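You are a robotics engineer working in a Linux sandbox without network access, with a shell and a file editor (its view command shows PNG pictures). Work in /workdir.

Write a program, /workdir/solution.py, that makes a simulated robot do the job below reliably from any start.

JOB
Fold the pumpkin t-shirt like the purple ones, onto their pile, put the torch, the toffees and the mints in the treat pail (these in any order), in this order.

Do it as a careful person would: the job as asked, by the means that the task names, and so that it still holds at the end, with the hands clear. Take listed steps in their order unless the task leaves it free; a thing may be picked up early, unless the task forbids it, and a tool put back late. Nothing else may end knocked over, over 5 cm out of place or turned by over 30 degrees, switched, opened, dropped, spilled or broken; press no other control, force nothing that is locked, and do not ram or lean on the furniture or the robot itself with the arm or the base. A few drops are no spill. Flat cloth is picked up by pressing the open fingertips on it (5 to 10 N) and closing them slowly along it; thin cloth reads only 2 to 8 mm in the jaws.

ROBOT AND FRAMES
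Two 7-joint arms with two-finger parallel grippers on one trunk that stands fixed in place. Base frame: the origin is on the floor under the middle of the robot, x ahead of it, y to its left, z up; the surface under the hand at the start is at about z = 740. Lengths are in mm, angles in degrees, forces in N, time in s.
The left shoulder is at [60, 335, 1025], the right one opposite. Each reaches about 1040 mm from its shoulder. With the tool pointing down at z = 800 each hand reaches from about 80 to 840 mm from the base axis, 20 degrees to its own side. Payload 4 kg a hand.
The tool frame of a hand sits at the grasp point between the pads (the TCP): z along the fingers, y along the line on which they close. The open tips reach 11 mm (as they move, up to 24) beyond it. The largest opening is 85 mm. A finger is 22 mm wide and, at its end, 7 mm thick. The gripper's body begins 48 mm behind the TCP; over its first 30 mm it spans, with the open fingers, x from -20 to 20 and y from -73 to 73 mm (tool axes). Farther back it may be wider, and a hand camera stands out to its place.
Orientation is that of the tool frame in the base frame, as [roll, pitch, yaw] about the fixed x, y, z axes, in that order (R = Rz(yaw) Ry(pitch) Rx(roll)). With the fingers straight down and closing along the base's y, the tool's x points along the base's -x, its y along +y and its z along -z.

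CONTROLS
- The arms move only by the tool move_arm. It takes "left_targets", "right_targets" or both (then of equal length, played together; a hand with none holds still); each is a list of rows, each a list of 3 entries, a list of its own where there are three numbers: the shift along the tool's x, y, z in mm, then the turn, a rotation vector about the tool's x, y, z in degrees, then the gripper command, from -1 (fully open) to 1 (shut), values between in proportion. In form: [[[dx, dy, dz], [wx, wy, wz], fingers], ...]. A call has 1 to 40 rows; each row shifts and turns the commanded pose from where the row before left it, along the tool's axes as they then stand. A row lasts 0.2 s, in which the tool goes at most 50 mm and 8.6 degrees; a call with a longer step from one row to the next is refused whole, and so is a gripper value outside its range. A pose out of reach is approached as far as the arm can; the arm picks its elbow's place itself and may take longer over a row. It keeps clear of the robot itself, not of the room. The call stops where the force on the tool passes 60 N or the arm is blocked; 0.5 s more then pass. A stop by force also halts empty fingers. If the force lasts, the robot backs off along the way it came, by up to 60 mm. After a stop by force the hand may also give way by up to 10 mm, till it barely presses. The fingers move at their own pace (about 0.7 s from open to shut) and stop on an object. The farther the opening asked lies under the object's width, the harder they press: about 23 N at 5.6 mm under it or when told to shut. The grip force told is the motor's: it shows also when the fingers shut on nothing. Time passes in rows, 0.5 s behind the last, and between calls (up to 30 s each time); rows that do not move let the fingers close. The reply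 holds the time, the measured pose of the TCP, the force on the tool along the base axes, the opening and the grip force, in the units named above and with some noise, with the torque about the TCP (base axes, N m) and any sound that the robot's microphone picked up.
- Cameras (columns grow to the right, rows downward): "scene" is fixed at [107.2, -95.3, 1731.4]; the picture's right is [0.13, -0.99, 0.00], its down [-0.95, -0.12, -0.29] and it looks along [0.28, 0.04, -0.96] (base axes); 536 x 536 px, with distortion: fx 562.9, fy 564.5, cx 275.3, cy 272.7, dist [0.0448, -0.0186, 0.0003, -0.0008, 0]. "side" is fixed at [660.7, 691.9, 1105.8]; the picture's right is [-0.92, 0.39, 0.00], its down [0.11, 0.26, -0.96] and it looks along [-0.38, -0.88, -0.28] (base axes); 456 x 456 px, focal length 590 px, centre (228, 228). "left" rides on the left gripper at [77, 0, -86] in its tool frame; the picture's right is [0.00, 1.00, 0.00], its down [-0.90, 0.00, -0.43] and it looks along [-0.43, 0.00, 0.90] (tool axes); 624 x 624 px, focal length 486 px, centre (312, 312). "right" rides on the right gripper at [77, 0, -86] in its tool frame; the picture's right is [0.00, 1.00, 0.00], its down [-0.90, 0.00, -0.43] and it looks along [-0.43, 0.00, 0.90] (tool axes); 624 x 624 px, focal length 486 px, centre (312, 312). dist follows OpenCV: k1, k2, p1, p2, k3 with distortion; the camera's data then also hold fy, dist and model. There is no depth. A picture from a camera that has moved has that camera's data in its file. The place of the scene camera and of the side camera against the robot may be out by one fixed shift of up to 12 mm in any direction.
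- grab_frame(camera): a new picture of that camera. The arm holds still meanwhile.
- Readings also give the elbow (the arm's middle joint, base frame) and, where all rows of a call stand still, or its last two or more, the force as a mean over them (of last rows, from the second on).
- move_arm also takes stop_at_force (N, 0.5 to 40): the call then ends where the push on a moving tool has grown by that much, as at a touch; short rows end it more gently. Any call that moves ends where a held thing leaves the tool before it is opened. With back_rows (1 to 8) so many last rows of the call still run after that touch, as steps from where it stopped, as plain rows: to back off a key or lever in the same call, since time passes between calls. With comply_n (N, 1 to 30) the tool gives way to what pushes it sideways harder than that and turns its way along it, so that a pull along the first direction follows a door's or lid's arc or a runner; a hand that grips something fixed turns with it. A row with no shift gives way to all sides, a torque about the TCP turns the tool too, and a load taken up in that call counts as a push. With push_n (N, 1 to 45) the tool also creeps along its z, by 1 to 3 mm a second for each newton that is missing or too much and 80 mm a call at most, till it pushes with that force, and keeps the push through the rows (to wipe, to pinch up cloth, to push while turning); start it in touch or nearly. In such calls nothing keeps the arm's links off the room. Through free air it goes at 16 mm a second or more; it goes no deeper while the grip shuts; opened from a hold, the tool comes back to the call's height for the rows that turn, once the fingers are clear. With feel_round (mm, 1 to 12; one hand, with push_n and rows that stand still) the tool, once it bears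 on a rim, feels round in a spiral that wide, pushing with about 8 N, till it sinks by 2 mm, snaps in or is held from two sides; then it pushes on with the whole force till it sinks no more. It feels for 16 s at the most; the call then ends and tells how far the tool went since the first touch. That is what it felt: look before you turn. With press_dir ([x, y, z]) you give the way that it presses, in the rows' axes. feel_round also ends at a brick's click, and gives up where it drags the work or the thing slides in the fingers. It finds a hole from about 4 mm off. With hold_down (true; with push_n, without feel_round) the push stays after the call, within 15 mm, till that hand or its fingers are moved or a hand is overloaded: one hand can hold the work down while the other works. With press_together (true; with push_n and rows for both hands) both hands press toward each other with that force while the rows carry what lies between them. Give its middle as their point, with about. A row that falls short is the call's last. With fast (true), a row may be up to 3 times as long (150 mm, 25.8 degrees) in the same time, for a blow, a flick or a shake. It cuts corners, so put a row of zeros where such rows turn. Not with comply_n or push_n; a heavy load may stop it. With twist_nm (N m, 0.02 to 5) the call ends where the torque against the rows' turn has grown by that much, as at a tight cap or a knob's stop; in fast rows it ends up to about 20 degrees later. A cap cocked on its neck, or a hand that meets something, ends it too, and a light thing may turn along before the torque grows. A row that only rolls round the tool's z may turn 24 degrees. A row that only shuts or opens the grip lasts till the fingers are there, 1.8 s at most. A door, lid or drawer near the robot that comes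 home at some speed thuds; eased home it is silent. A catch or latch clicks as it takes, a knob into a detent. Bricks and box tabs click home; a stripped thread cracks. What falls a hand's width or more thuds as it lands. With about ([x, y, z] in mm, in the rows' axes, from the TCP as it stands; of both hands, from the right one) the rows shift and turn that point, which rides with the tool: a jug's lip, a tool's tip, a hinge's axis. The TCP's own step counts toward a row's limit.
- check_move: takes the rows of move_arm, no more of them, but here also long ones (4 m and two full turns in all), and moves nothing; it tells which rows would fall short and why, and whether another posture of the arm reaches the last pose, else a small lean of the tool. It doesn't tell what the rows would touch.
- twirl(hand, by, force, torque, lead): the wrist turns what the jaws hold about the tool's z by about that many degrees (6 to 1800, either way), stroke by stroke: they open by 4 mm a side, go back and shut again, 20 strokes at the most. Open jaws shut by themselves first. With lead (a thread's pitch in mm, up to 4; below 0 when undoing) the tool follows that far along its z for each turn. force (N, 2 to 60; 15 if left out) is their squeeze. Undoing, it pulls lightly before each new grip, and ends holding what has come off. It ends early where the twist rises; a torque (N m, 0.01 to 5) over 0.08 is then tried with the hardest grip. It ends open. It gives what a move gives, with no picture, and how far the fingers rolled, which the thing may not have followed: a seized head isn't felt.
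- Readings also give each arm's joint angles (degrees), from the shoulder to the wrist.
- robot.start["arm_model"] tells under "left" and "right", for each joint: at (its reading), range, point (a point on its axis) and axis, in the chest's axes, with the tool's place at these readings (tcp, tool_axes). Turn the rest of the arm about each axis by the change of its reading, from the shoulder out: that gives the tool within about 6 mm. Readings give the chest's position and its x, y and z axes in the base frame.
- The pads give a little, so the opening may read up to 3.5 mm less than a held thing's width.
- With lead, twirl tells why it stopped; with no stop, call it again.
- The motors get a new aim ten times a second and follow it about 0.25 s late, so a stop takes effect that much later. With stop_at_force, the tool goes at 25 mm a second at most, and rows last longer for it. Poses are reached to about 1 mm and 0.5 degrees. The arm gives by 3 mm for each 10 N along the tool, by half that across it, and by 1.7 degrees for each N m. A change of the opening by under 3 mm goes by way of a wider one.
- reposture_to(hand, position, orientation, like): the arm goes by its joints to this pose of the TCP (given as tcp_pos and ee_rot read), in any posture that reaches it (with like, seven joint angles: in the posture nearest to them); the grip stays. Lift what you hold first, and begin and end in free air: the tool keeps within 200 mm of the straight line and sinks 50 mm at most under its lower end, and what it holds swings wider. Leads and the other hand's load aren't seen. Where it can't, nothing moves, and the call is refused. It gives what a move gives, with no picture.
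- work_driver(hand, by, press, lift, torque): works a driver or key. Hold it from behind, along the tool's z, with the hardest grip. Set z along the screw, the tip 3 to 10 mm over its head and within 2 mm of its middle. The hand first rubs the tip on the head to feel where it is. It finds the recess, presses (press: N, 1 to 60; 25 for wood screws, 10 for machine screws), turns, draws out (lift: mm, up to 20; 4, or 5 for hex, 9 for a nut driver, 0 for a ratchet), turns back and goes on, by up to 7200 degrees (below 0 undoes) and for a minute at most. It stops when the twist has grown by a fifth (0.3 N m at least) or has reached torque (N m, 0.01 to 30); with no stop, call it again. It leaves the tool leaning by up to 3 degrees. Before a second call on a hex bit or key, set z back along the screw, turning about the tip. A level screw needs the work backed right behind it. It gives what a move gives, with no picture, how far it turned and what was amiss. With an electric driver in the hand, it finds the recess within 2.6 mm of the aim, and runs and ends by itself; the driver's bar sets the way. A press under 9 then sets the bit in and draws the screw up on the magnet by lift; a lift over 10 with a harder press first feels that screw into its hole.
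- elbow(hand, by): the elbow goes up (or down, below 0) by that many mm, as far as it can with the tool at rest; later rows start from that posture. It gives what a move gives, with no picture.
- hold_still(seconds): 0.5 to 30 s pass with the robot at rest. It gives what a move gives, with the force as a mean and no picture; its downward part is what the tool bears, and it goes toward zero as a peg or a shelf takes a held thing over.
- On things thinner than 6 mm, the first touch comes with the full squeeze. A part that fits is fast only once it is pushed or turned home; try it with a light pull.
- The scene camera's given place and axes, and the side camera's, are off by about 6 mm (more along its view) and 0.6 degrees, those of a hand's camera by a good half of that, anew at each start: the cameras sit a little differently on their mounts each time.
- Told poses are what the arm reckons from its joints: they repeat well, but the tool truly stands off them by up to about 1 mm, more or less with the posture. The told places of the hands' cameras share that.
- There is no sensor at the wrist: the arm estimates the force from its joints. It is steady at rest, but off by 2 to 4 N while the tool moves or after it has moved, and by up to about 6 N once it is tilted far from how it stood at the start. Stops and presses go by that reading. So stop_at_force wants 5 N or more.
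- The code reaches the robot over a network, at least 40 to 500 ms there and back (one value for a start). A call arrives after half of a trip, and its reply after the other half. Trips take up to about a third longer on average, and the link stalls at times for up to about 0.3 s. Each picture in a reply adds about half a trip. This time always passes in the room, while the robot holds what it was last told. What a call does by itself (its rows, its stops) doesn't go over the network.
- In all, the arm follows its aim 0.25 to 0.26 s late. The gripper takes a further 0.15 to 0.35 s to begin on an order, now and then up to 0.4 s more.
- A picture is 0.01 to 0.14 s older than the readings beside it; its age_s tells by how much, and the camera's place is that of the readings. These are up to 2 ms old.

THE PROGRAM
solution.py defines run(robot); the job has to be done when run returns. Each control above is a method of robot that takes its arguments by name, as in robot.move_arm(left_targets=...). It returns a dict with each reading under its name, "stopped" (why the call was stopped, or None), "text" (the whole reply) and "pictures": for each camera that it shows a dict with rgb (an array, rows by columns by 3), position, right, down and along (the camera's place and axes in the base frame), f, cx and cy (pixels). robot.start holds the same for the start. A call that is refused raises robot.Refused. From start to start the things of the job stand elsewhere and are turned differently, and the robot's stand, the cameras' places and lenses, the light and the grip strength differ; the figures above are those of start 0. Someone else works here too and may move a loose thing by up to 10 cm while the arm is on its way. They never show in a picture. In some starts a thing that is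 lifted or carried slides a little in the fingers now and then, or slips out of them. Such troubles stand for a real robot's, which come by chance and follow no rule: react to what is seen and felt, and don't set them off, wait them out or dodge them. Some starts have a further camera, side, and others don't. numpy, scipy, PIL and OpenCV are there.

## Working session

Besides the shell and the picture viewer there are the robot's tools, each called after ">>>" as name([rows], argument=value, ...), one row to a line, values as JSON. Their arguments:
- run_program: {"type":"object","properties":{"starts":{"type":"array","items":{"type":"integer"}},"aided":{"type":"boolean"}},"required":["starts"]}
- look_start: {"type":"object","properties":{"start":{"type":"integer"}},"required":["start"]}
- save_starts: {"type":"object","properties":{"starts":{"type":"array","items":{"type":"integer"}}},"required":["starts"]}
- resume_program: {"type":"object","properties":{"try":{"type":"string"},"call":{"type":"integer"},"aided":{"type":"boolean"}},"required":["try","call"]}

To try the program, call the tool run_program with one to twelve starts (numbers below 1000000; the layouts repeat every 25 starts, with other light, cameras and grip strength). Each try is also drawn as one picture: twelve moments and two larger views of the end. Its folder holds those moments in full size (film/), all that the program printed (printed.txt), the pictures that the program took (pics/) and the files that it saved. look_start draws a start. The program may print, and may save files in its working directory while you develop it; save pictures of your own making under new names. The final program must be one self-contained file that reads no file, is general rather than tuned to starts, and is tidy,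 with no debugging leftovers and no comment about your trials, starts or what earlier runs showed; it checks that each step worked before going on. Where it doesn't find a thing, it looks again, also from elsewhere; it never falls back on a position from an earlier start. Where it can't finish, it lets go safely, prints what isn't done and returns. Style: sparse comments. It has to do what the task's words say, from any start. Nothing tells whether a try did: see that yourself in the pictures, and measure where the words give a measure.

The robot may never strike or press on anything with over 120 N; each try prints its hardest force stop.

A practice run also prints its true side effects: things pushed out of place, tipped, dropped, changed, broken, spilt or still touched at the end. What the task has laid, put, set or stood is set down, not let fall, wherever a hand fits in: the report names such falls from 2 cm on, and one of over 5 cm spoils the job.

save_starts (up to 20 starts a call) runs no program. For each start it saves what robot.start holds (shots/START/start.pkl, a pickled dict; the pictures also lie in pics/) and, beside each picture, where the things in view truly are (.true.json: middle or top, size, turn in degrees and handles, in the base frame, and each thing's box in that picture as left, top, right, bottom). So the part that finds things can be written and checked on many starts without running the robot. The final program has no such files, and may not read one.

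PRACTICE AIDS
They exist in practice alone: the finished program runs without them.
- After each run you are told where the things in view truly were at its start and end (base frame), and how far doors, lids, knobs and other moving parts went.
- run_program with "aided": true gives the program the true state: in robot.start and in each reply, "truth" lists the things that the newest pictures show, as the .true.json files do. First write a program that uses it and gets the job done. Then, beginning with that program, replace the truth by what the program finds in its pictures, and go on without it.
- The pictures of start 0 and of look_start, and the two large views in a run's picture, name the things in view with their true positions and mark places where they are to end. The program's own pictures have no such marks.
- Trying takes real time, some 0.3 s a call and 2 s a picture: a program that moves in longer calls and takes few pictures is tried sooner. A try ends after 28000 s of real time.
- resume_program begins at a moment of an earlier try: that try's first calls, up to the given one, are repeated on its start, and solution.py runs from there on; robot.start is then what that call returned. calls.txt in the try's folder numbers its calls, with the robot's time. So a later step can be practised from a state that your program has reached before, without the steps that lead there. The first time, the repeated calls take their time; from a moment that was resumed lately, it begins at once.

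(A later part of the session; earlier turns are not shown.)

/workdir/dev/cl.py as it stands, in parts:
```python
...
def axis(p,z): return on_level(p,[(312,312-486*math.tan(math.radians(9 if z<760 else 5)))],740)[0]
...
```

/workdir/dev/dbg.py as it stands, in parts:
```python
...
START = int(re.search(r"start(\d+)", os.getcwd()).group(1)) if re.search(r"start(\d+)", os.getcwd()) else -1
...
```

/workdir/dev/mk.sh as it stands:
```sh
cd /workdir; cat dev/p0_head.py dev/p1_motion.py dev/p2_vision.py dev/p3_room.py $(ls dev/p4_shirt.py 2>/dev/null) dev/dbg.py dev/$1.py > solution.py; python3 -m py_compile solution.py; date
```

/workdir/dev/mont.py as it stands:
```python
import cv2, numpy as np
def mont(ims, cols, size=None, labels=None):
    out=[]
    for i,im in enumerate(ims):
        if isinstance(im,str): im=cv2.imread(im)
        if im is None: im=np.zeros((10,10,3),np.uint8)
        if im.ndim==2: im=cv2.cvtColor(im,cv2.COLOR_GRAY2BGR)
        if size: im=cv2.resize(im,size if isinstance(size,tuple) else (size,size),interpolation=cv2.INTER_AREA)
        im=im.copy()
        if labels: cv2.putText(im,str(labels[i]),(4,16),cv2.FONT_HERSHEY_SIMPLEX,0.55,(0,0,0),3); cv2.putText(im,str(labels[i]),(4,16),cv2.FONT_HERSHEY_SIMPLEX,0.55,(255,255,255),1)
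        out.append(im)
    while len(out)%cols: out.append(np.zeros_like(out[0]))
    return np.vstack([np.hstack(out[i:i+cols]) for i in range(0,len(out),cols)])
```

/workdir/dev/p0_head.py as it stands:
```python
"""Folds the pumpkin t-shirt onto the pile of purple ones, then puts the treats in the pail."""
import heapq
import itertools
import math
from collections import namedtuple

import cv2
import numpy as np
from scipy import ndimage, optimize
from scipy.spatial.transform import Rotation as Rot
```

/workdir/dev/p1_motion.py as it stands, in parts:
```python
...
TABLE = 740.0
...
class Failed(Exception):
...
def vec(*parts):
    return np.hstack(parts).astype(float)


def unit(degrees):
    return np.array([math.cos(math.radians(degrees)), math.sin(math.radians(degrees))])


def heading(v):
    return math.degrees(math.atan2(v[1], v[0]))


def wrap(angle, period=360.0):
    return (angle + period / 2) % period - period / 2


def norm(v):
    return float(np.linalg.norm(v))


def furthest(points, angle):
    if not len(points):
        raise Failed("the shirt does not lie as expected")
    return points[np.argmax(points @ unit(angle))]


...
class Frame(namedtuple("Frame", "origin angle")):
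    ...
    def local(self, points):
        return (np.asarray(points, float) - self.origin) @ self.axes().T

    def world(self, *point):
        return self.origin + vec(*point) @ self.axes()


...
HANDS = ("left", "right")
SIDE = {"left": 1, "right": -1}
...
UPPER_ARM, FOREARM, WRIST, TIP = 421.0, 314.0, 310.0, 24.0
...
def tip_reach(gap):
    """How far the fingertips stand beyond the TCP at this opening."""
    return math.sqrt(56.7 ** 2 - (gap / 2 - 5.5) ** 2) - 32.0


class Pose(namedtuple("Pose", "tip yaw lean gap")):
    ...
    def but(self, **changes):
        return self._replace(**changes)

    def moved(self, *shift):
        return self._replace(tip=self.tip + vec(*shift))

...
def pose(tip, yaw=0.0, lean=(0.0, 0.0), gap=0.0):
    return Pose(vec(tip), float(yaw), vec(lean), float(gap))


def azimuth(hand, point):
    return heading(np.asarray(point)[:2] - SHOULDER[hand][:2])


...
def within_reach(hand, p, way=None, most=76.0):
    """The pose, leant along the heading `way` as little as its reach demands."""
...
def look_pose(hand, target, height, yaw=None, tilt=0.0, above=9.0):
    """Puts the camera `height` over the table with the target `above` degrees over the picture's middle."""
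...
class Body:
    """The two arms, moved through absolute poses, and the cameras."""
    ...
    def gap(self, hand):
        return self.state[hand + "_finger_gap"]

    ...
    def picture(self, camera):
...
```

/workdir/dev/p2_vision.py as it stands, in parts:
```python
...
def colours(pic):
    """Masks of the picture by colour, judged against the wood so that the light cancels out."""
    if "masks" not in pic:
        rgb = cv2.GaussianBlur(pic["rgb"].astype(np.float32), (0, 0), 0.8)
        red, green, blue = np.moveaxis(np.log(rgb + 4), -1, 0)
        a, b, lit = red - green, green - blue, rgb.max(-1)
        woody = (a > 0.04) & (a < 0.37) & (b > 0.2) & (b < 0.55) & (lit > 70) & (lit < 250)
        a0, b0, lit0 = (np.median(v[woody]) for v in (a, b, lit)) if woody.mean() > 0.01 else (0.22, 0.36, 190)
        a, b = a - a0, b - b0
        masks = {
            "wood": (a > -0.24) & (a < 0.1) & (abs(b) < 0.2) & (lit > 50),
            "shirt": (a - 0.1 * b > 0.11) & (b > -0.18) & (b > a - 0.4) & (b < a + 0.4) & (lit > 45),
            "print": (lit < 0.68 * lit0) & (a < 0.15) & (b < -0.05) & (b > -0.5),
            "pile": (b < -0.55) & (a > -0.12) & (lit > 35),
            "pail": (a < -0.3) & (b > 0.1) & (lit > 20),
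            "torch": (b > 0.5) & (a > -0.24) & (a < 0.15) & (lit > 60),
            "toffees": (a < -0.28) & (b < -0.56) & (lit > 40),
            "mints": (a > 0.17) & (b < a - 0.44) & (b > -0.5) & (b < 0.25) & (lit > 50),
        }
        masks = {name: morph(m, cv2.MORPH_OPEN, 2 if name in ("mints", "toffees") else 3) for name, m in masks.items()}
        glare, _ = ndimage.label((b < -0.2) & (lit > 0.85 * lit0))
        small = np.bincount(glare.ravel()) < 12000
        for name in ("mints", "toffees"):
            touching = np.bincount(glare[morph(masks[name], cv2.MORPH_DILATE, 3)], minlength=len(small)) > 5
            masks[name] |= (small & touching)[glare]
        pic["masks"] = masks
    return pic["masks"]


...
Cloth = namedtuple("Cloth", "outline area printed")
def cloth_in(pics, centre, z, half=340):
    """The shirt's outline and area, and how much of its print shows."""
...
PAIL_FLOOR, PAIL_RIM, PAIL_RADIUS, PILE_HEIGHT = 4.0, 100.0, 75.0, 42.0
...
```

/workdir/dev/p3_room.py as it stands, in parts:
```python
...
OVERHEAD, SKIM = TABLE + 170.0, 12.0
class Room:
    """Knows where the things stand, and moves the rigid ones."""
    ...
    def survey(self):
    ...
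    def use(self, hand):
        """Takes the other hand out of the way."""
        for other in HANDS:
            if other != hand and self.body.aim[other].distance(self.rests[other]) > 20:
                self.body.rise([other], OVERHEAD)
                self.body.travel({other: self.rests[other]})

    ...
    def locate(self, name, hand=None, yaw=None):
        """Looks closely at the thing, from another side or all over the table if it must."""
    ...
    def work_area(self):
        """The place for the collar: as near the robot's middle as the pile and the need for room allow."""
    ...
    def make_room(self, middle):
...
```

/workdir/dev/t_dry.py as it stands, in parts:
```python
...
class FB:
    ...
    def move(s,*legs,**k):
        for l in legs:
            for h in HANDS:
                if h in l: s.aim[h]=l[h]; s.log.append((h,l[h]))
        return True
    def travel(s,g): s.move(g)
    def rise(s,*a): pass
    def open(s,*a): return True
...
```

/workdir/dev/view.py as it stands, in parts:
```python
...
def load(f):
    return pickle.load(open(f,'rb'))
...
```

View /workdir/viz/m.png

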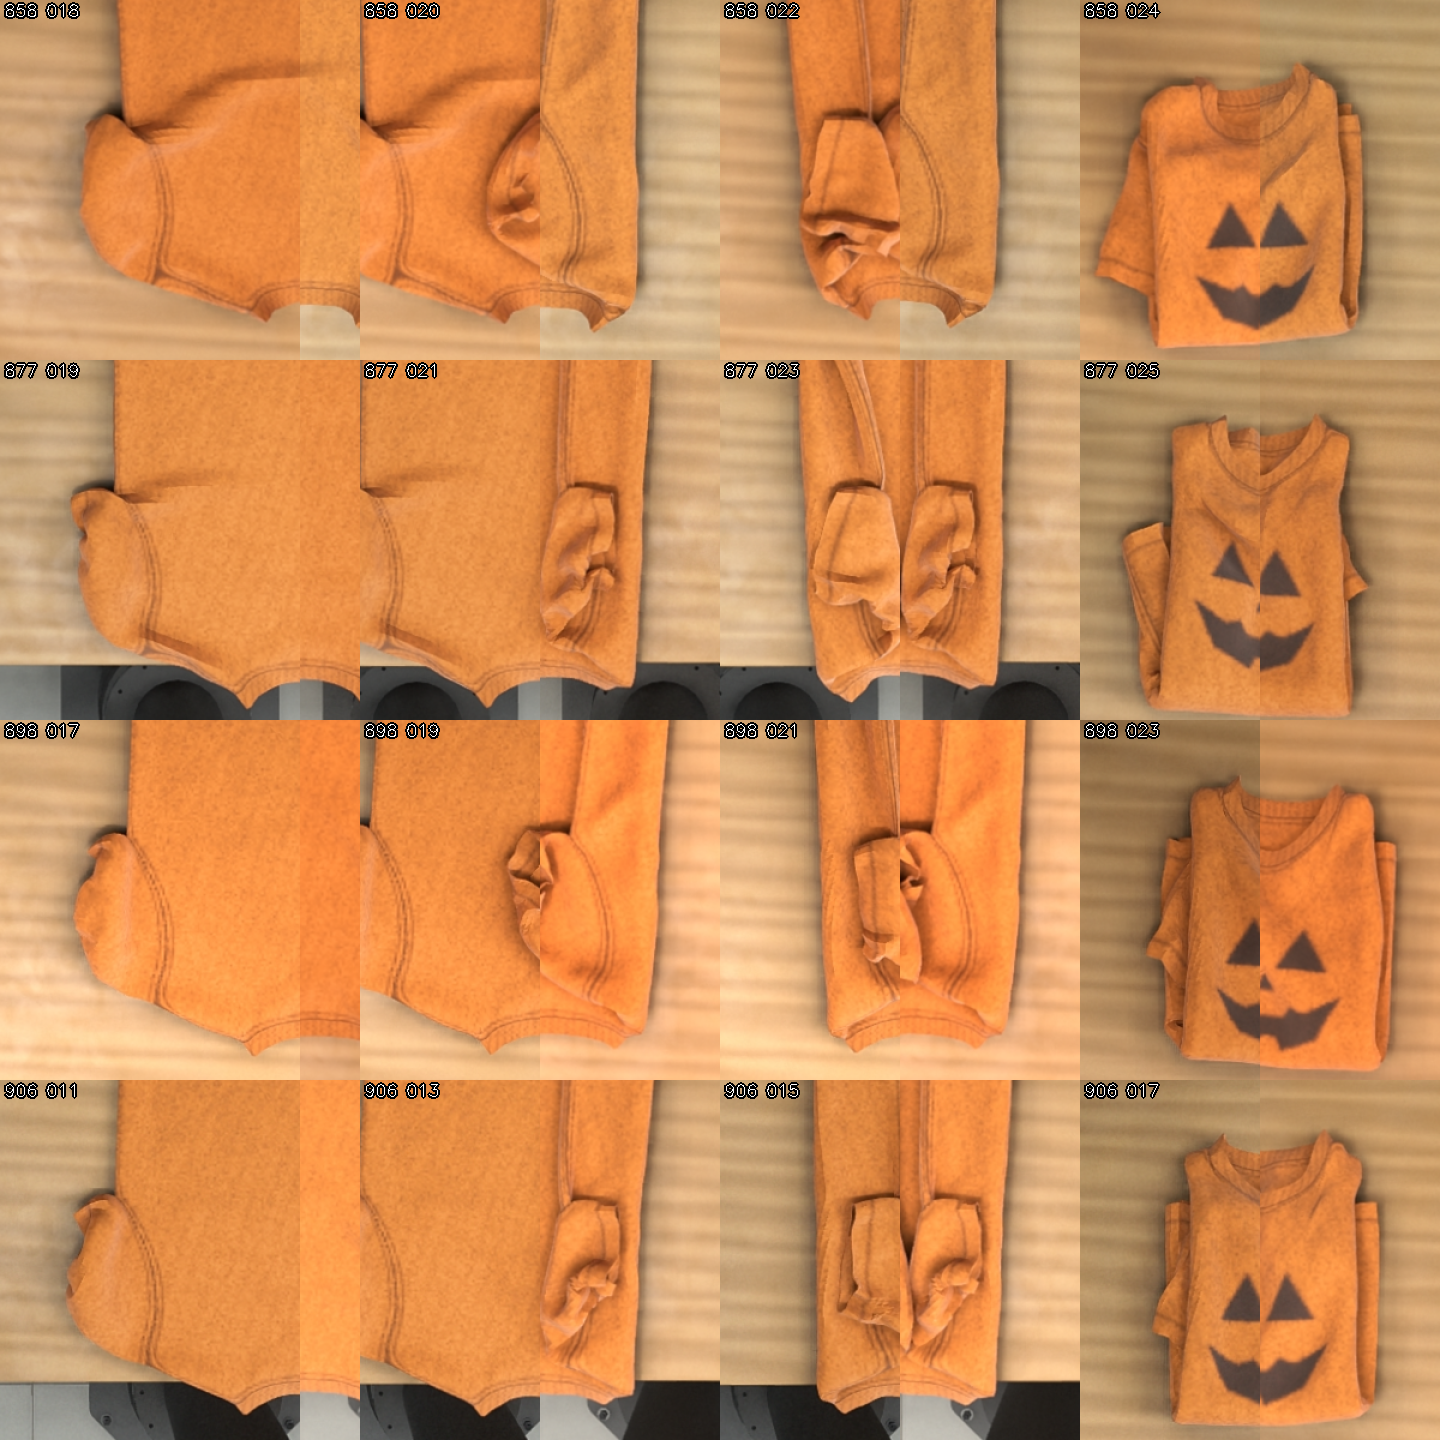

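```bash
cd /workdir/dev; cp p4_shirt.py old_p4b.py; cat > p4_shirt.py <<'EOF'
# ---------------------------------------------------------------- the shirt's outline

# A flat shirt: how far its top edge lies behind the collar's peaks, by distance from its middle.
TOP_EDGE = ([0, 25, 42, 52, 68, 90, 130], [13, 11, 4, -1, 13, 24, 41])
SHOULDER_SEAM, CLOTH = 128.0, TABLE + 2.0
Box = namedtuple("Box", "frame length width fill")


def cuff_of(outline):
    """A frame on the heap's clearest cuff, a straight stretch between two sharp corners."""
    found = []
    for angle in range(0, 360, 2):
        frame = Frame(outline[0], angle)
        o = frame.local(outline)
        edge, band = (o[o[:, 1] < o[:, 1].min() + depth, 0] for depth in (8, 24))
        length = 2 * len(np.unique(edge // 2))
        found.append((min(length, 90) - 2 * (np.ptp(band) - length), Frame(frame.world(edge.min(), o[:, 1].min() + 2), angle)))
    return max(found, key=lambda f: f[0])[1]


def edge_at(o, across, toward):
    """The outline's point at this second coordinate, on the edge that faces `toward`."""
    return furthest(o[abs(o[:, 1] - across) < 2.5], toward)


def side_between(o, first, last, side):
    """How far the outline reaches to this side between two first coordinates."""
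    return furthest(o[(o[:, 0] > first) & (o[:, 0] < last)], side * 90)[1]


def collar_of(outline):
    """A frame at the collar of a shirt laid out away from the robot, with its first axis toward the hem."""
    frame = Frame(outline.mean(0), 0.0)
    for _ in range(3):
        o = frame.local(outline)
        along = o[:, 0].max() - np.arange(50, 155, 5)
        slope, offset = np.polyfit(along, [side_between(o, s - 2, s + 2, 1) + side_between(o, s - 2, s + 2, -1) for s in along], 1) / 2
        frame = Frame(frame.world(0, offset), np.clip(frame.angle + math.degrees(math.atan(slope)), -35, 35))
    o = frame.local(outline)
    peaks = np.array([furthest(o, 180 + side * 13) for side in (1, -1)])
    plain = 55 < norm(peaks[0] - peaks[1]) < 125 and abs(peaks[:, 1].mean()) < 50
    collar = peaks.mean(0) if plain else vec(o[:, 0].min(), 0)
    hem = np.mean([furthest(o, side * 45) for side in (1, -1)], 0)
    return Frame(frame.world(collar), frame.angle + heading(hem - collar))


def top_misfit(o):
    across = np.arange(-120, 121, 4)
    rest = np.array([o[abs(o[:, 1] - t) < 2, 0].min(initial=200.0) for t in across]) - np.interp(abs(across), *TOP_EDGE)
    return float(np.std(rest - np.polyfit(across, rest, 1)[0] * across))


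def box_of(outline):
    middle, size, angle = cv2.minAreaRect(outline.astype(np.float32))
    frame = Frame(vec(middle), wrap(angle, 90))
    return Box(frame, *np.ptp(frame.local(outline), axis=0), cv2.contourArea(outline.astype(np.float32)) / np.prod(size))


# ---------------------------------------------------------------- folding

def pinch_pose(hand, point, yaw, tilt=0.0, z=CLOTH):
    """A pose that puts both fingertips on the point: it leans only across the closing line."""
    for turn in (0, 12, -12, 24, -24, 36, -36):
        try:
            return within_reach(hand, pose(vec(point, z), yaw + turn, unit(yaw + turn) * tilt), yaw + turn, 55.0)
        except Failed:
            continue
    raise Failed(f"the {hand} hand cannot reach the shirt")


class Shirt:
    """Spreads the shirt face down with its collar at `area`, folds it and draws it onto the pile."""

    def __init__(self, room, area):
        self.room, self.body = room, room.body
        self.x, self.y = area

    def look(self, z=CLOTH):
        """Looks down on the work area with both hands' cameras."""
        body, centre, cloth = self.body, vec(self.x + 220, self.y), None
        body.rise(HANDS, OVERHEAD)
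        for height in (480, 540, 560):
            body.travel({h: look_pose(h, centre + (0, SIDE[h] * 110), height, -SIDE[h] * 90) for h in HANDS})
            cloth = cloth_in([body.picture(h) for h in HANDS], centre, z)
            if cloth and (abs(cloth.outline - centre) < (0.58 * height, 330)).all():
                break
            if cloth:
                centre = (cloth.outline.min(0) + cloth.outline.max(0)) / 2
        if not cloth:
            raise Failed("the shirt is not in view")
        return cloth

    def look_at(self, place, z):
        self.room.use("right")
        self.body.rise(["right"], OVERHEAD)
        self.body.travel({"right": look_pose("right", place, 430, above=5)})
        return cloth_in([self.body.picture("right")], place, z, 260)

    def pinch(self, at, opening, in_turn=False):
        """Presses the open fingertips on the cloth at these poses and shuts them along it."""
        body = self.body
        hover = {h: within_reach(h, p.but(tip=vec(p.tip[:2], OVERHEAD), gap=opening)) for h, p in at.items()}
        for goals in [{h: p} for h, p in hover.items()] if in_turn else [hover]:
            body.travel(goals)
        empty = list(at)
        for deeper in (0.0, 1.5, 3.0):
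            def pressed(gap):
                corners = {h: 7 * unit(norm(at[h].lean))[1] + 4 * (1 - unit(norm(at[h].lean))[0]) for h in empty}
                return {h: at[h].but(gap=gap).moved(0, 0, corners[h] - 4.6 - deeper + tip_reach(gap) - TIP) for h in empty}
            wide = opening + 6 * deeper
            over, near = ({h: at[h].but(gap=wide).moved(0, 0, z) for h in empty} for z in (30 if deeper else 60, 8))
            if body.move(over, near, {**pressed(wide), "rows": 2}, pressed(0.0), pressed(0.0)):
                empty = [h for h in empty if not self.holds(h)]
            if not empty:
                return True
            body.open(empty, wide)
        self.release(list(at), opening)
        return False

    def holds(self, hand):
        return 1.2 < self.body.gap(hand) < 25.0

    def release(self, hands, gap, back=0.0):
        body = self.body
        body.open(hands, gap)
        away = {h: body.aim[h].but(tip=body.aim[h].tip - back * body.aim[h].axis()) for h in hands}
        body.move(away, {h: within_reach(h, p.moved(0, 0, 80)) for h, p in away.items()})

    def unfurl(self):
        """Takes the heap by its two sleeves, and draws it out over the table with the shoulders ahead."""
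        room, body = self.room, self.body
        for _ in range(4):
            cloth = self.look_at(room.heap, CLOTH + 1) if room.heap is not None else None
            if not cloth:
                room.survey()
                continue
            before, room.heap = room.heap, (cloth.outline.min(0) + cloth.outline.max(0)) / 2
            if norm(room.heap - before) < 60:
                break
        else:
            raise Failed("the shirt cannot be found")
        cuff = cuff_of(cloth.outline)
        inward = cuff.angle + 90
        grips = [(cuff.world(21, 14), inward, 20.0, CLOTH + 0.5),
                 (furthest(cloth.outline, inward + 5) + 7 * unit(inward + 135), inward + 45, 0.0, CLOTH)]
        grips.sort(key=lambda grip: grip[0][1])
        at = {h: pinch_pose(h, point, wrap(yaw, 180), tilt, z) for h, (point, yaw, tilt, z) in zip(HANDS[::-1], grips)}
        if not self.pinch(at, 40.0, in_turn=True):
            return False

        def both(ahead, half, z, lean):
            x = max(self.x - 20.0, 325.0) + ahead
            return {h: within_reach(h, pose((x, self.y + SIDE[h] * half, TABLE + z), 0, (lean, 0))) for h in HANDS}
        body.move({h: within_reach(h, p.moved(0, 0, 80)) for h, p in at.items()}, both(145, 205, 350, 30), both(65, 195, 330, 30),
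                  both(345, 195, 100, 20), both(245, 195, 10, 10), step=45.0)
        self.release(HANDS, 30.0)
        room.heap = None
        return True

    def lay_by_shoulders(self, frame, outline):
        """Hangs the shirt from its shoulders, and lays it out toward the robot."""
        o = frame.local(outline)
        spots = [frame.world(edge_at(o, SIDE[h] * SHOULDER_SEAM, 180) + (6, 0)) for h in HANDS]
        at = {h: pinch_pose(h, p, -SIDE[h] * 75, 25.0, CLOTH + 0.5) for h, p in zip(HANDS, spots)}
        if not self.pinch(at, 35.0):
            return

        def both(ahead, z, lean):
            return {h: within_reach(h, pose((self.x + ahead, self.y + SIDE[h] * 127, TABLE + z), -SIDE[h] * (125 if z > 100 else 90),
                                            (lean, -SIDE[h] * 20)), 0) for h in HANDS}
        far = min(543.0, 950.0 - self.x)
        self.body.move({h: within_reach(h, p.moved(0, 0, 80)) for h, p in at.items()}, both(far, 420, 40))
        self.body.move(both(far - 30, 390, 38), both(far - 350, 60, 5), both(58, 12, 0), step=45.0)
        self.release(HANDS, 30.0)

    def lay_by_hem(self, frame, outline, inset=10.0, taut=6.0, slide=30.0):
        """Hangs the shirt from the corners of its hem, and lays it out away from the robot."""
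        o = frame.local(outline)
        end = o[:, 0].max()
        spots = [frame.world(edge_at(o, side_between(o, end - 75, end, side) - side * inset, 0) - (6, 0)) for side in (1, -1)]
        spots.sort(key=lambda p: -p[1])
        at = {h: pinch_pose(h, p, -SIDE[h] * 85, 25.0, CLOTH + 0.5) for h, p in zip(HANDS, spots)}
        if not self.pinch(at, 35.0):
            return
        half = norm(spots[0] - spots[1]) / 2 + taut

        def both(ahead, z, lean):
            return {h: within_reach(h, pose((self.x + ahead, self.y + SIDE[h] * half, TABLE + z), -SIDE[h] * 85,
                                            (lean, -SIDE[h] * 20)), 0) for h in HANDS}
        self.body.move({h: within_reach(h, p.moved(0, 0, 80)) for h, p in at.items()}, both(100, 465, 20), both(-slide, 465, 20))
        self.body.move(both(5 - slide, 430, 20), both(365 - slide, 65, 5), both(436, 12, 0), step=45.0)
        self.release(HANDS, 30.0)

    def fold_side(self, frame, outline, side, hem_half=100.0, top_half=116.0):
        """One hand takes the hem's corner and the other the sleeve; both swing over the crease."""
        o = frame.local(outline)
        own, other = HANDS[::side]
        out = frame.angle + side * 90
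        spots = {own: edge_at(o, furthest(o, side * 45)[1] - side * 19, 0) - (5, 0),
                 other: furthest(o[o[:, 0] < 200], side * 112) - (0, side * 4)}
        at = {own: pinch_pose(own, frame.world(spots[own]), frame.angle, 15.0),
              other: pinch_pose(other, frame.world(spots[other]), out, 25.0)}
        if not self.pinch(at, 30.0, in_turn=True):
            return False
        legs = []
        for angle in range(30, 181, 30):
            legs.append({})
            for hand, half in ((own, hem_half), (other, top_half)):
                flap = abs(spots[hand][1]) - 4 - half
                c, s = flap * unit(angle)
                tip = vec(frame.world(spots[hand][0], side * (half + c)), CLOTH + 2 + 0.6 * s + 14 * min(angle / 90, 1))
                lean = at[hand].lean + (unit(out) * (45 if hand == other else 30) - at[hand].lean) * angle / 180
                legs[-1][hand] = within_reach(hand, at[hand].but(tip=tip, lean=lean))
        self.body.move(*legs, step=30.0)
        self.release(HANDS, 28.0, back=25.0)
        return True

    def fold_half(self, frame, outline):
        """Swings the shoulders over onto the hem."""
        o = frame.local(outline)
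        end = np.median([edge_at(o, t, 0)[0] for t in range(-60, 61, 20)])
        top, hem = ([side_between(o, *part, SIDE[h]) for h in HANDS] for part in ((0, 45), (end - 60, end)))
        shift, crease = np.mean(hem) - np.mean(top), (end - 14) / 2
        spots = {h: edge_at(o, t - SIDE[h] * 14, 180) + (6, 0) for h, t in zip(HANDS, top)}
        at = {h: pinch_pose(h, frame.world(p), frame.angle - SIDE[h] * 100, 27.0, CLOTH + 2.5) for h, p in spots.items()}
        if not self.pinch(at, 35.0):
            return False
        legs = []
        for angle in (20, 45, 70, 95, 120, 145, 165, 180):
            legs.append({})
            for hand, (along, across) in spots.items():
                c, s = (crease - along) * unit(angle)
                tip = vec(frame.world(crease - c, across + (shift + SIDE[hand] * 4) * angle / 180),
                          CLOTH + 4 + 0.75 * s + 16 * min(angle / 90, 1))
                legs[-1][hand] = within_reach(hand, at[hand].but(tip=tip), frame.angle)
        self.body.move(*legs, step=40.0)
        self.release(HANDS, 26.0, back=25.0)
        return True

    def tow(self, box, shift, level, heights):
        """Draws the folded shirt along by its leading edge; `heights` pairs the way still to go with the hand's height."""
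        hand, way = "right", heading(shift)
        self.room.use(hand)
        slant = np.maximum(abs(unit(way - box.frame.angle)), 1e-3)
        spot = box.frame.origin + min((vec(box.length, box.width) / 2 - 13) / slant) * unit(way)
        yaw = azimuth(hand, spot) + wrap(way + 90 - azimuth(hand, spot), 180)
        last = within_reach(hand, pose(vec(spot + shift, TABLE + 30), yaw), yaw)
        at = pinch_pose(hand, spot, yaw, last.lean @ unit(yaw), level + 5)
        if not self.pinch({hand: at}, 55.0):
            return
        path = [at.but(tip=vec(spot + shift - min(rest, norm(shift)) * unit(way), z)) for rest, z in heights]
        self.body.move(*({hand: within_reach(hand, p)} for p in path), step=20.0)
        self.release([hand], 45.0, back=25.0)
EOF
cat > ecommon.py <<'EOF'
def describe(tag, c, frame=None):
    if frame is None:
        note("SHIRT", tag, "area", c.area, "printed", c.printed); return
    o = frame.local(c.outline)
    span = [[round(furthest(o[abs(o[:, 0] - s) < 3], k * 90)[1]) for s in (50, 100, 160, 220, 300, 400) if (abs(o[:, 0] - s) < 3).any()] for k in (1, -1)]
    note("SHIRT", tag, frame.origin.round(), f"a{frame.angle:.1f} m{top_misfit(o):.1f} A{c.area//1000} p{c.printed} L{o[:, 0].max():.0f} W{o[:,1].max():.0f},{o[:,1].min():.0f}", span)
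def bx(b, g=None):
    return f"{(g.local(b.frame.origin) if g else b.frame.origin).round()} a{b.frame.angle - (g.angle if g else 0):.1f} {b.length:.0f}x{b.width:.0f} f{b.fill:.2f}"
EOF
cat ecommon.py > e17.py; cat >> e17.py <<'EOF'
def run(robot):
    V = (START // 25) % 6
    body = Body(robot)
    room = Room(body)
    room.survey()
    area = room.work_area()
    room.make_room(area[1])
    sh = Shirt(room, area)
    sh.unfurl()
    c = sh.look(); describe("unfurled", c)
    f = Frame(vec(c.outline[:, 0].max(), sh.y), 180.0)
    args = [(10, 3, 30), (10, 9, 30), (16, 6, 30), (10, 6, 5), (10, 6, 70), (10, 6, 30)][V]
    for k in range(3):
        if V == 5 and k == 1: sh.lay_by_shoulders(f, c.outline)
        else: sh.lay_by_hem(f, c.outline, *args)
        c = sh.look(); f = collar_of(c.outline); describe(f"V{V}", c, f)
    for side in (-1, 1):
        sh.fold_side(f, c.outline, side)
        c = sh.look(CLOTH + 2)
    describe("sides", c, f)
    sh.fold_half(f, c.outline)
    c = sh.look(CLOTH + 6); box = box_of(c.outline); note("SHIRT half", bx(box))
    pile = room.locate("pile", "right")
    goal = Frame(pile.place, wrap(pile.turn, 180))
    top = TABLE + PILE_HEIGHT
    dx = goal.origin[0] - box.frame.origin[0] + 15
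    sh.tow(box, vec(dx, 0), TABLE, [(abs(dx) - 15, TABLE + 22), (15, TABLE + 22), (0, TABLE + 12)])
    c = sh.look_at(box.frame.origin + (dx, 0), CLOTH + 8); box = box_of(c.outline); note("SHIRT staged", bx(box, goal))
    shift = goal.origin - box.frame.origin
    sh.tow(box, shift, TABLE, [(norm(shift) - 15, TABLE + 22), (300, TABLE + 22), (200, top + 80), (110, top + 80), (55, top + 60), (15, top + 25), (0, top + 13)])
    c = sh.look_at(goal.origin, top + 12); note("SHIRT piled", bx(box_of(c.outline), goal), goal)
EOF
sh mk.sh e17 2>&1 || (cd /workdir; sh dev/mk.sh e17)
python3 - <<'EOF'
import pickle,sys
exec(''.join(open(f'/workdir/dev/{n}.py').read() for n in ('p0_head','p1_motion','p2_vision','p3_room','p4_shirt')))
note=print; exec(open('/workdir/dev/ecommon.py').read())
L=pickle.load(open('/workdir/viz/looks_022.pkl','rb'))
for i,(n,c,cl,im) in enumerate(L):
    if i%4 and (i>30 or i in(5,13)): cl=Cloth(*cl); describe(n,cl,collar_of(cl.outline))
lay=[1,4,7,9,10,13,14,15,17,18,19,22]
print([1200+25*(i%6)+l for i,l in enumerate(lay)])
EOF
```

```text
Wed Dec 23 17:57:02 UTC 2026
SHIRT 1070 013 [329. -57.] a1.5 m2.8 A141 p0 L445 W193,-205 [[158, 190, 191, 156, 157, 149], [-171, -201, -205, -162, -163, -159]]
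SHIRT 1095 011 [332. -55.] a1.6 m2.2 A146 p0 L446 W240,-220 [[153, 237, 216, 155, 156, 148], [-167, -204, -212, -163, -163, -160]]
SHIRT 1145 015 [349. -59.] a6.1 m19.9 A125 p0 L416 W187,-196 [[157, 183, 147, 153, 158, 162], [-169, -196, -151, -156, -162, -163]]
SHIRT 1156 011 [365.  90.] a-3.9 m5.6 A144 p0 L445 W242,-235 [[154, 238, 218, 163, 167, 146], [-139, -221, -215, -156, -154, -150]]
SHIRT 1156 013 [342.  47.] a2.6 m12.2 A123 p0 L451 W184,-175 [[139, 172, 183, 146, 146, 144], [-109, -160, -163, -132, -137, -142]]
SHIRT 1156 015 [333.  29.] a5.0 m11.2 A130 p0 L454 W195,-183 [[130, 186, 195, 149, 148, 143], [-122, -172, -170, -142, -144, -149]]
SHIRT 1170 011 [358. -34.] a-4.1 m6.8 A140 p0 L446 W232,-229 [[156, 231, 205, 158, 166, 152], [-129, -227, -202, -147, -146, -143]]
SHIRT 1170 013 [351. -32.] a-3.1 m7.9 A121 p0 L434 W160,-204 [[159, 152, 131, 137, 140, 136], [-153, -194, -204, -149, -141, -137]]
SHIRT 1170 015 [330. -71.] a3.2 m6.5 A130 p0 L447 W194,-195 [[149, 188, 162, 150, 148, 138], [-138, -177, -195, -145, -145, -143]]
SHIRT 1181 011 [369.  37.] a3.0 m8.9 A129 p0 L424 W229,-211 [[121, 216, 210, 149, 149, 157], [-124, -211, -189, -151, -152, -152]]
SHIRT 1181 013 [358.  41.] a2.6 m3.4 A138 p0 L427 W242,-227 [[147, 236, 218, 154, 157, 154], [-148, -227, -202, -155, -155, -155]]
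SHIRT 1181 015 [357.  39.] a3.0 m2.8 A138 p0 L436 W225,-217 [[151, 209, 213, 156, 155, 153], [-150, -193, -211, -158, -158, -157]]
SHIRT 1195 011 [374.  -9.] a-4.9 m26.3 A106 p0 L413 W182,-244 [[93, 143, 181, 127, 145, 145], [-157, -232, -222, -164, -162, -155]]
SHIRT 1195 013 [358. -64.] a1.6 m54.4 A101 p0 L417 W214,-219 [[136, 188, 207, 155, 153, 155], [-150, -199, -217, -162, -159, -160]]
SHIRT 1195 015 [358. -57.] a0.8 m2.5 A134 p0 L421 W213,-204 [[149, 184, 208, 157, 156, 156], [-153, -196, -203, -158, -160, -162]]
[1201, 1229, 1257, 1284, 1310, 1338, 1214, 1240, 1267, 1293, 1319, 1347]
```

```bash
cd /workdir; cat > dev/t_seg.py <<'EOF'
import sys,os,glob,pickle; sys.path.insert(0,'/workdir/dev')
from mont import mont
exec(''.join(open(f'/workdir/dev/{n}.py').read() for n in ('p0_head','p1_motion','p2_vision')))
ims=[]
for f in sys.argv[1:]:
    p=pickle.load(open(glob.glob(f'/workdir/runs/{f}*.pkl')[0],'rb'))['pic']; p.pop('masks',None)
    m=colours(p); ims.append(p['rgb'][...,::-1]); v=np.zeros_like(p['rgb']); v[m['wood']]=(90,90,90); v[m['shirt']]=(0,128,255); v[m['print']]=(255,0,0); ims.append(v)
    print(f,[p['rgb'][r,c].tolist() for r,c in ((100,60),(250,250),(200,400),(150,300),(450,300))], np.percentile(p['rgb'].reshape(-1,3),[50,90],axis=0).tolist())
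cv2.imwrite('/workdir/viz/m.png',mont(ims,4,400))
EOF
python3 dev/t_seg.py 022_start1195/v011 022_start1195/v013 022_start1195/v015 022_start1131/v013
```

```text
022_start1195/v011 [[223, 181, 127], [255, 177, 91], [254, 175, 87], [252, 175, 85], [255, 222, 161]] [[250.0, 179.0, 109.0], [255.0, 233.0, 185.0]]
022_start1195/v013 [[233, 188, 133], [255, 187, 98], [254, 189, 97], [255, 190, 97], [255, 229, 168]] [[252.0, 185.0, 113.0], [255.0, 239.0, 191.0]]
022_start1195/v015 [[198, 159, 112], [255, 164, 82], [252, 163, 82], [255, 164, 81], [245, 202, 147]] [[226.0, 163.0, 97.0], [255.0, 210.0, 167.0]]
022_start1131/v013 [[204, 159, 106], [254, 154, 72], [254, 161, 76], [255, 157, 74], [229, 186, 131]] [[213.0, 156.0, 85.0], [255.0, 194.0, 151.0]]
```

View /workdir/viz/m.png

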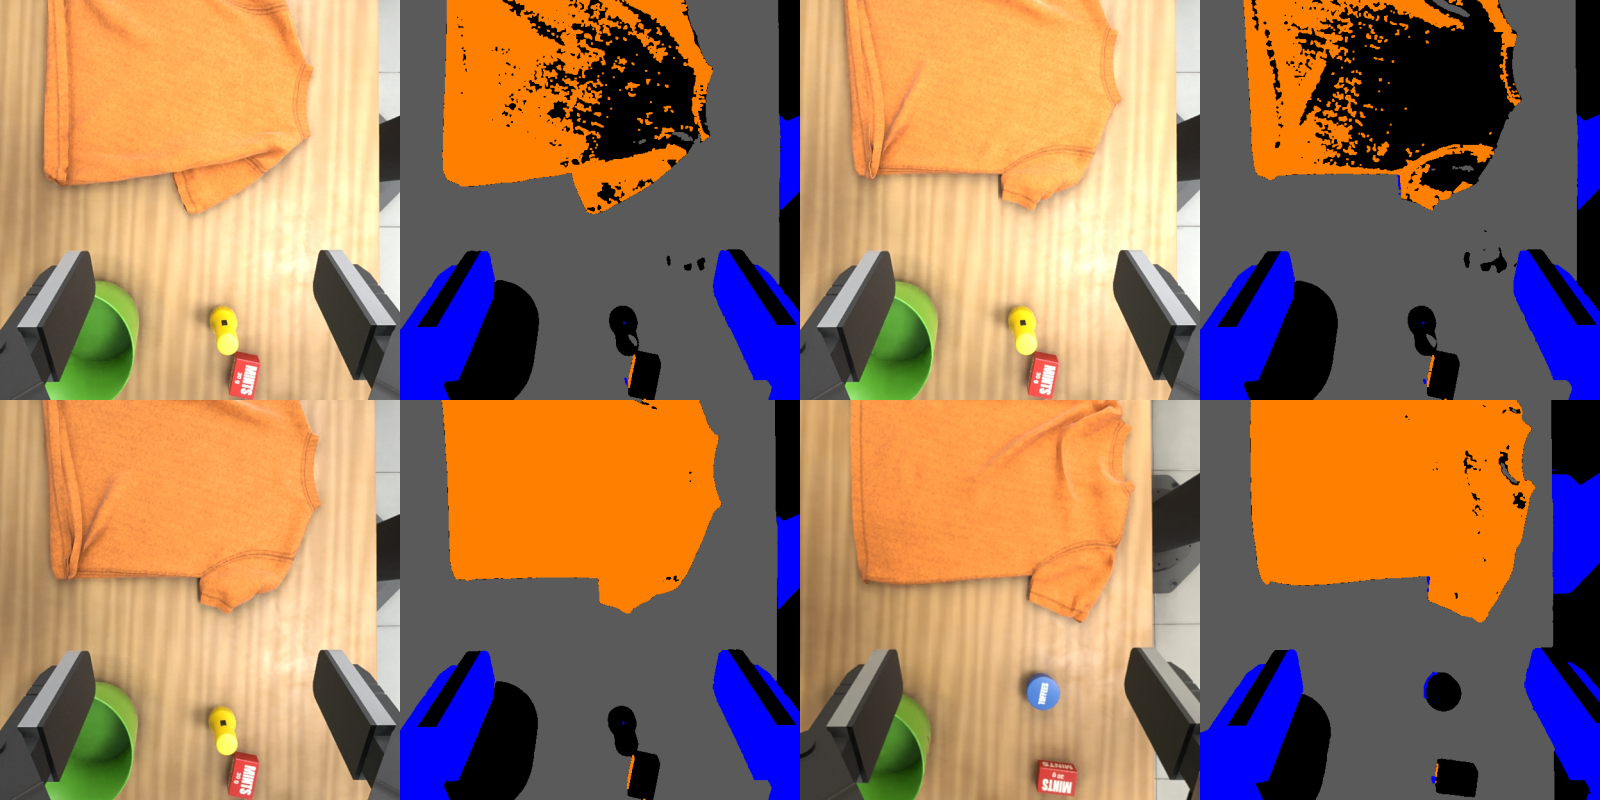

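```bash
cd /workdir; python3 - <<'EOF'
s=open('dev/p2_vision.py').read()
s=s.replace('''            "shirt": (a - 0.1 * b > 0.11) & (b > -0.18) & (b > a - 0.4) & (b < a + 0.4) & (lit > 45),
''','''            "shirt": (a - 0.1 * b > 0.11) & (b > -0.18) & (b > a - 0.4) & (b < a + 0.4) & (lit > 45)
            | (rgb[..., 0] > 245) & (a > -0.08) & (b > 0.16) & (b < 0.48),
''')
open('dev/p2_vision.py','w').write(s)
EOF
python3 dev/t_seg.py 022_start1195/v011 022_start1195/v013 022_start1195/v001 022_start1195/v007; sh dev/mk.sh e17
```

```text
022_start1195/v011 [[223, 181, 127], [255, 177, 91], [254, 175, 87], [252, 175, 85], [255, 222, 161]] [[250.0, 179.0, 109.0], [255.0, 233.0, 185.0]]
022_start1195/v013 [[233, 188, 133], [255, 187, 98], [254, 189, 97], [255, 190, 97], [255, 229, 168]] [[252.0, 185.0, 113.0], [255.0, 239.0, 191.0]]
022_start1195/v001 [[219, 175, 121], [202, 164, 114], [255, 227, 169], [253, 207, 148], [222, 181, 129]] [[231.0, 192.0, 138.0], [255.0, 228.0, 183.0]]
022_start1195/v007 [[232, 187, 130], [195, 163, 130], [229, 188, 143], [230, 190, 142], [240, 242, 237]] [[229.0, 188.0, 139.0], [255.0, 229.0, 178.0]]
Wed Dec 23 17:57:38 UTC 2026
```

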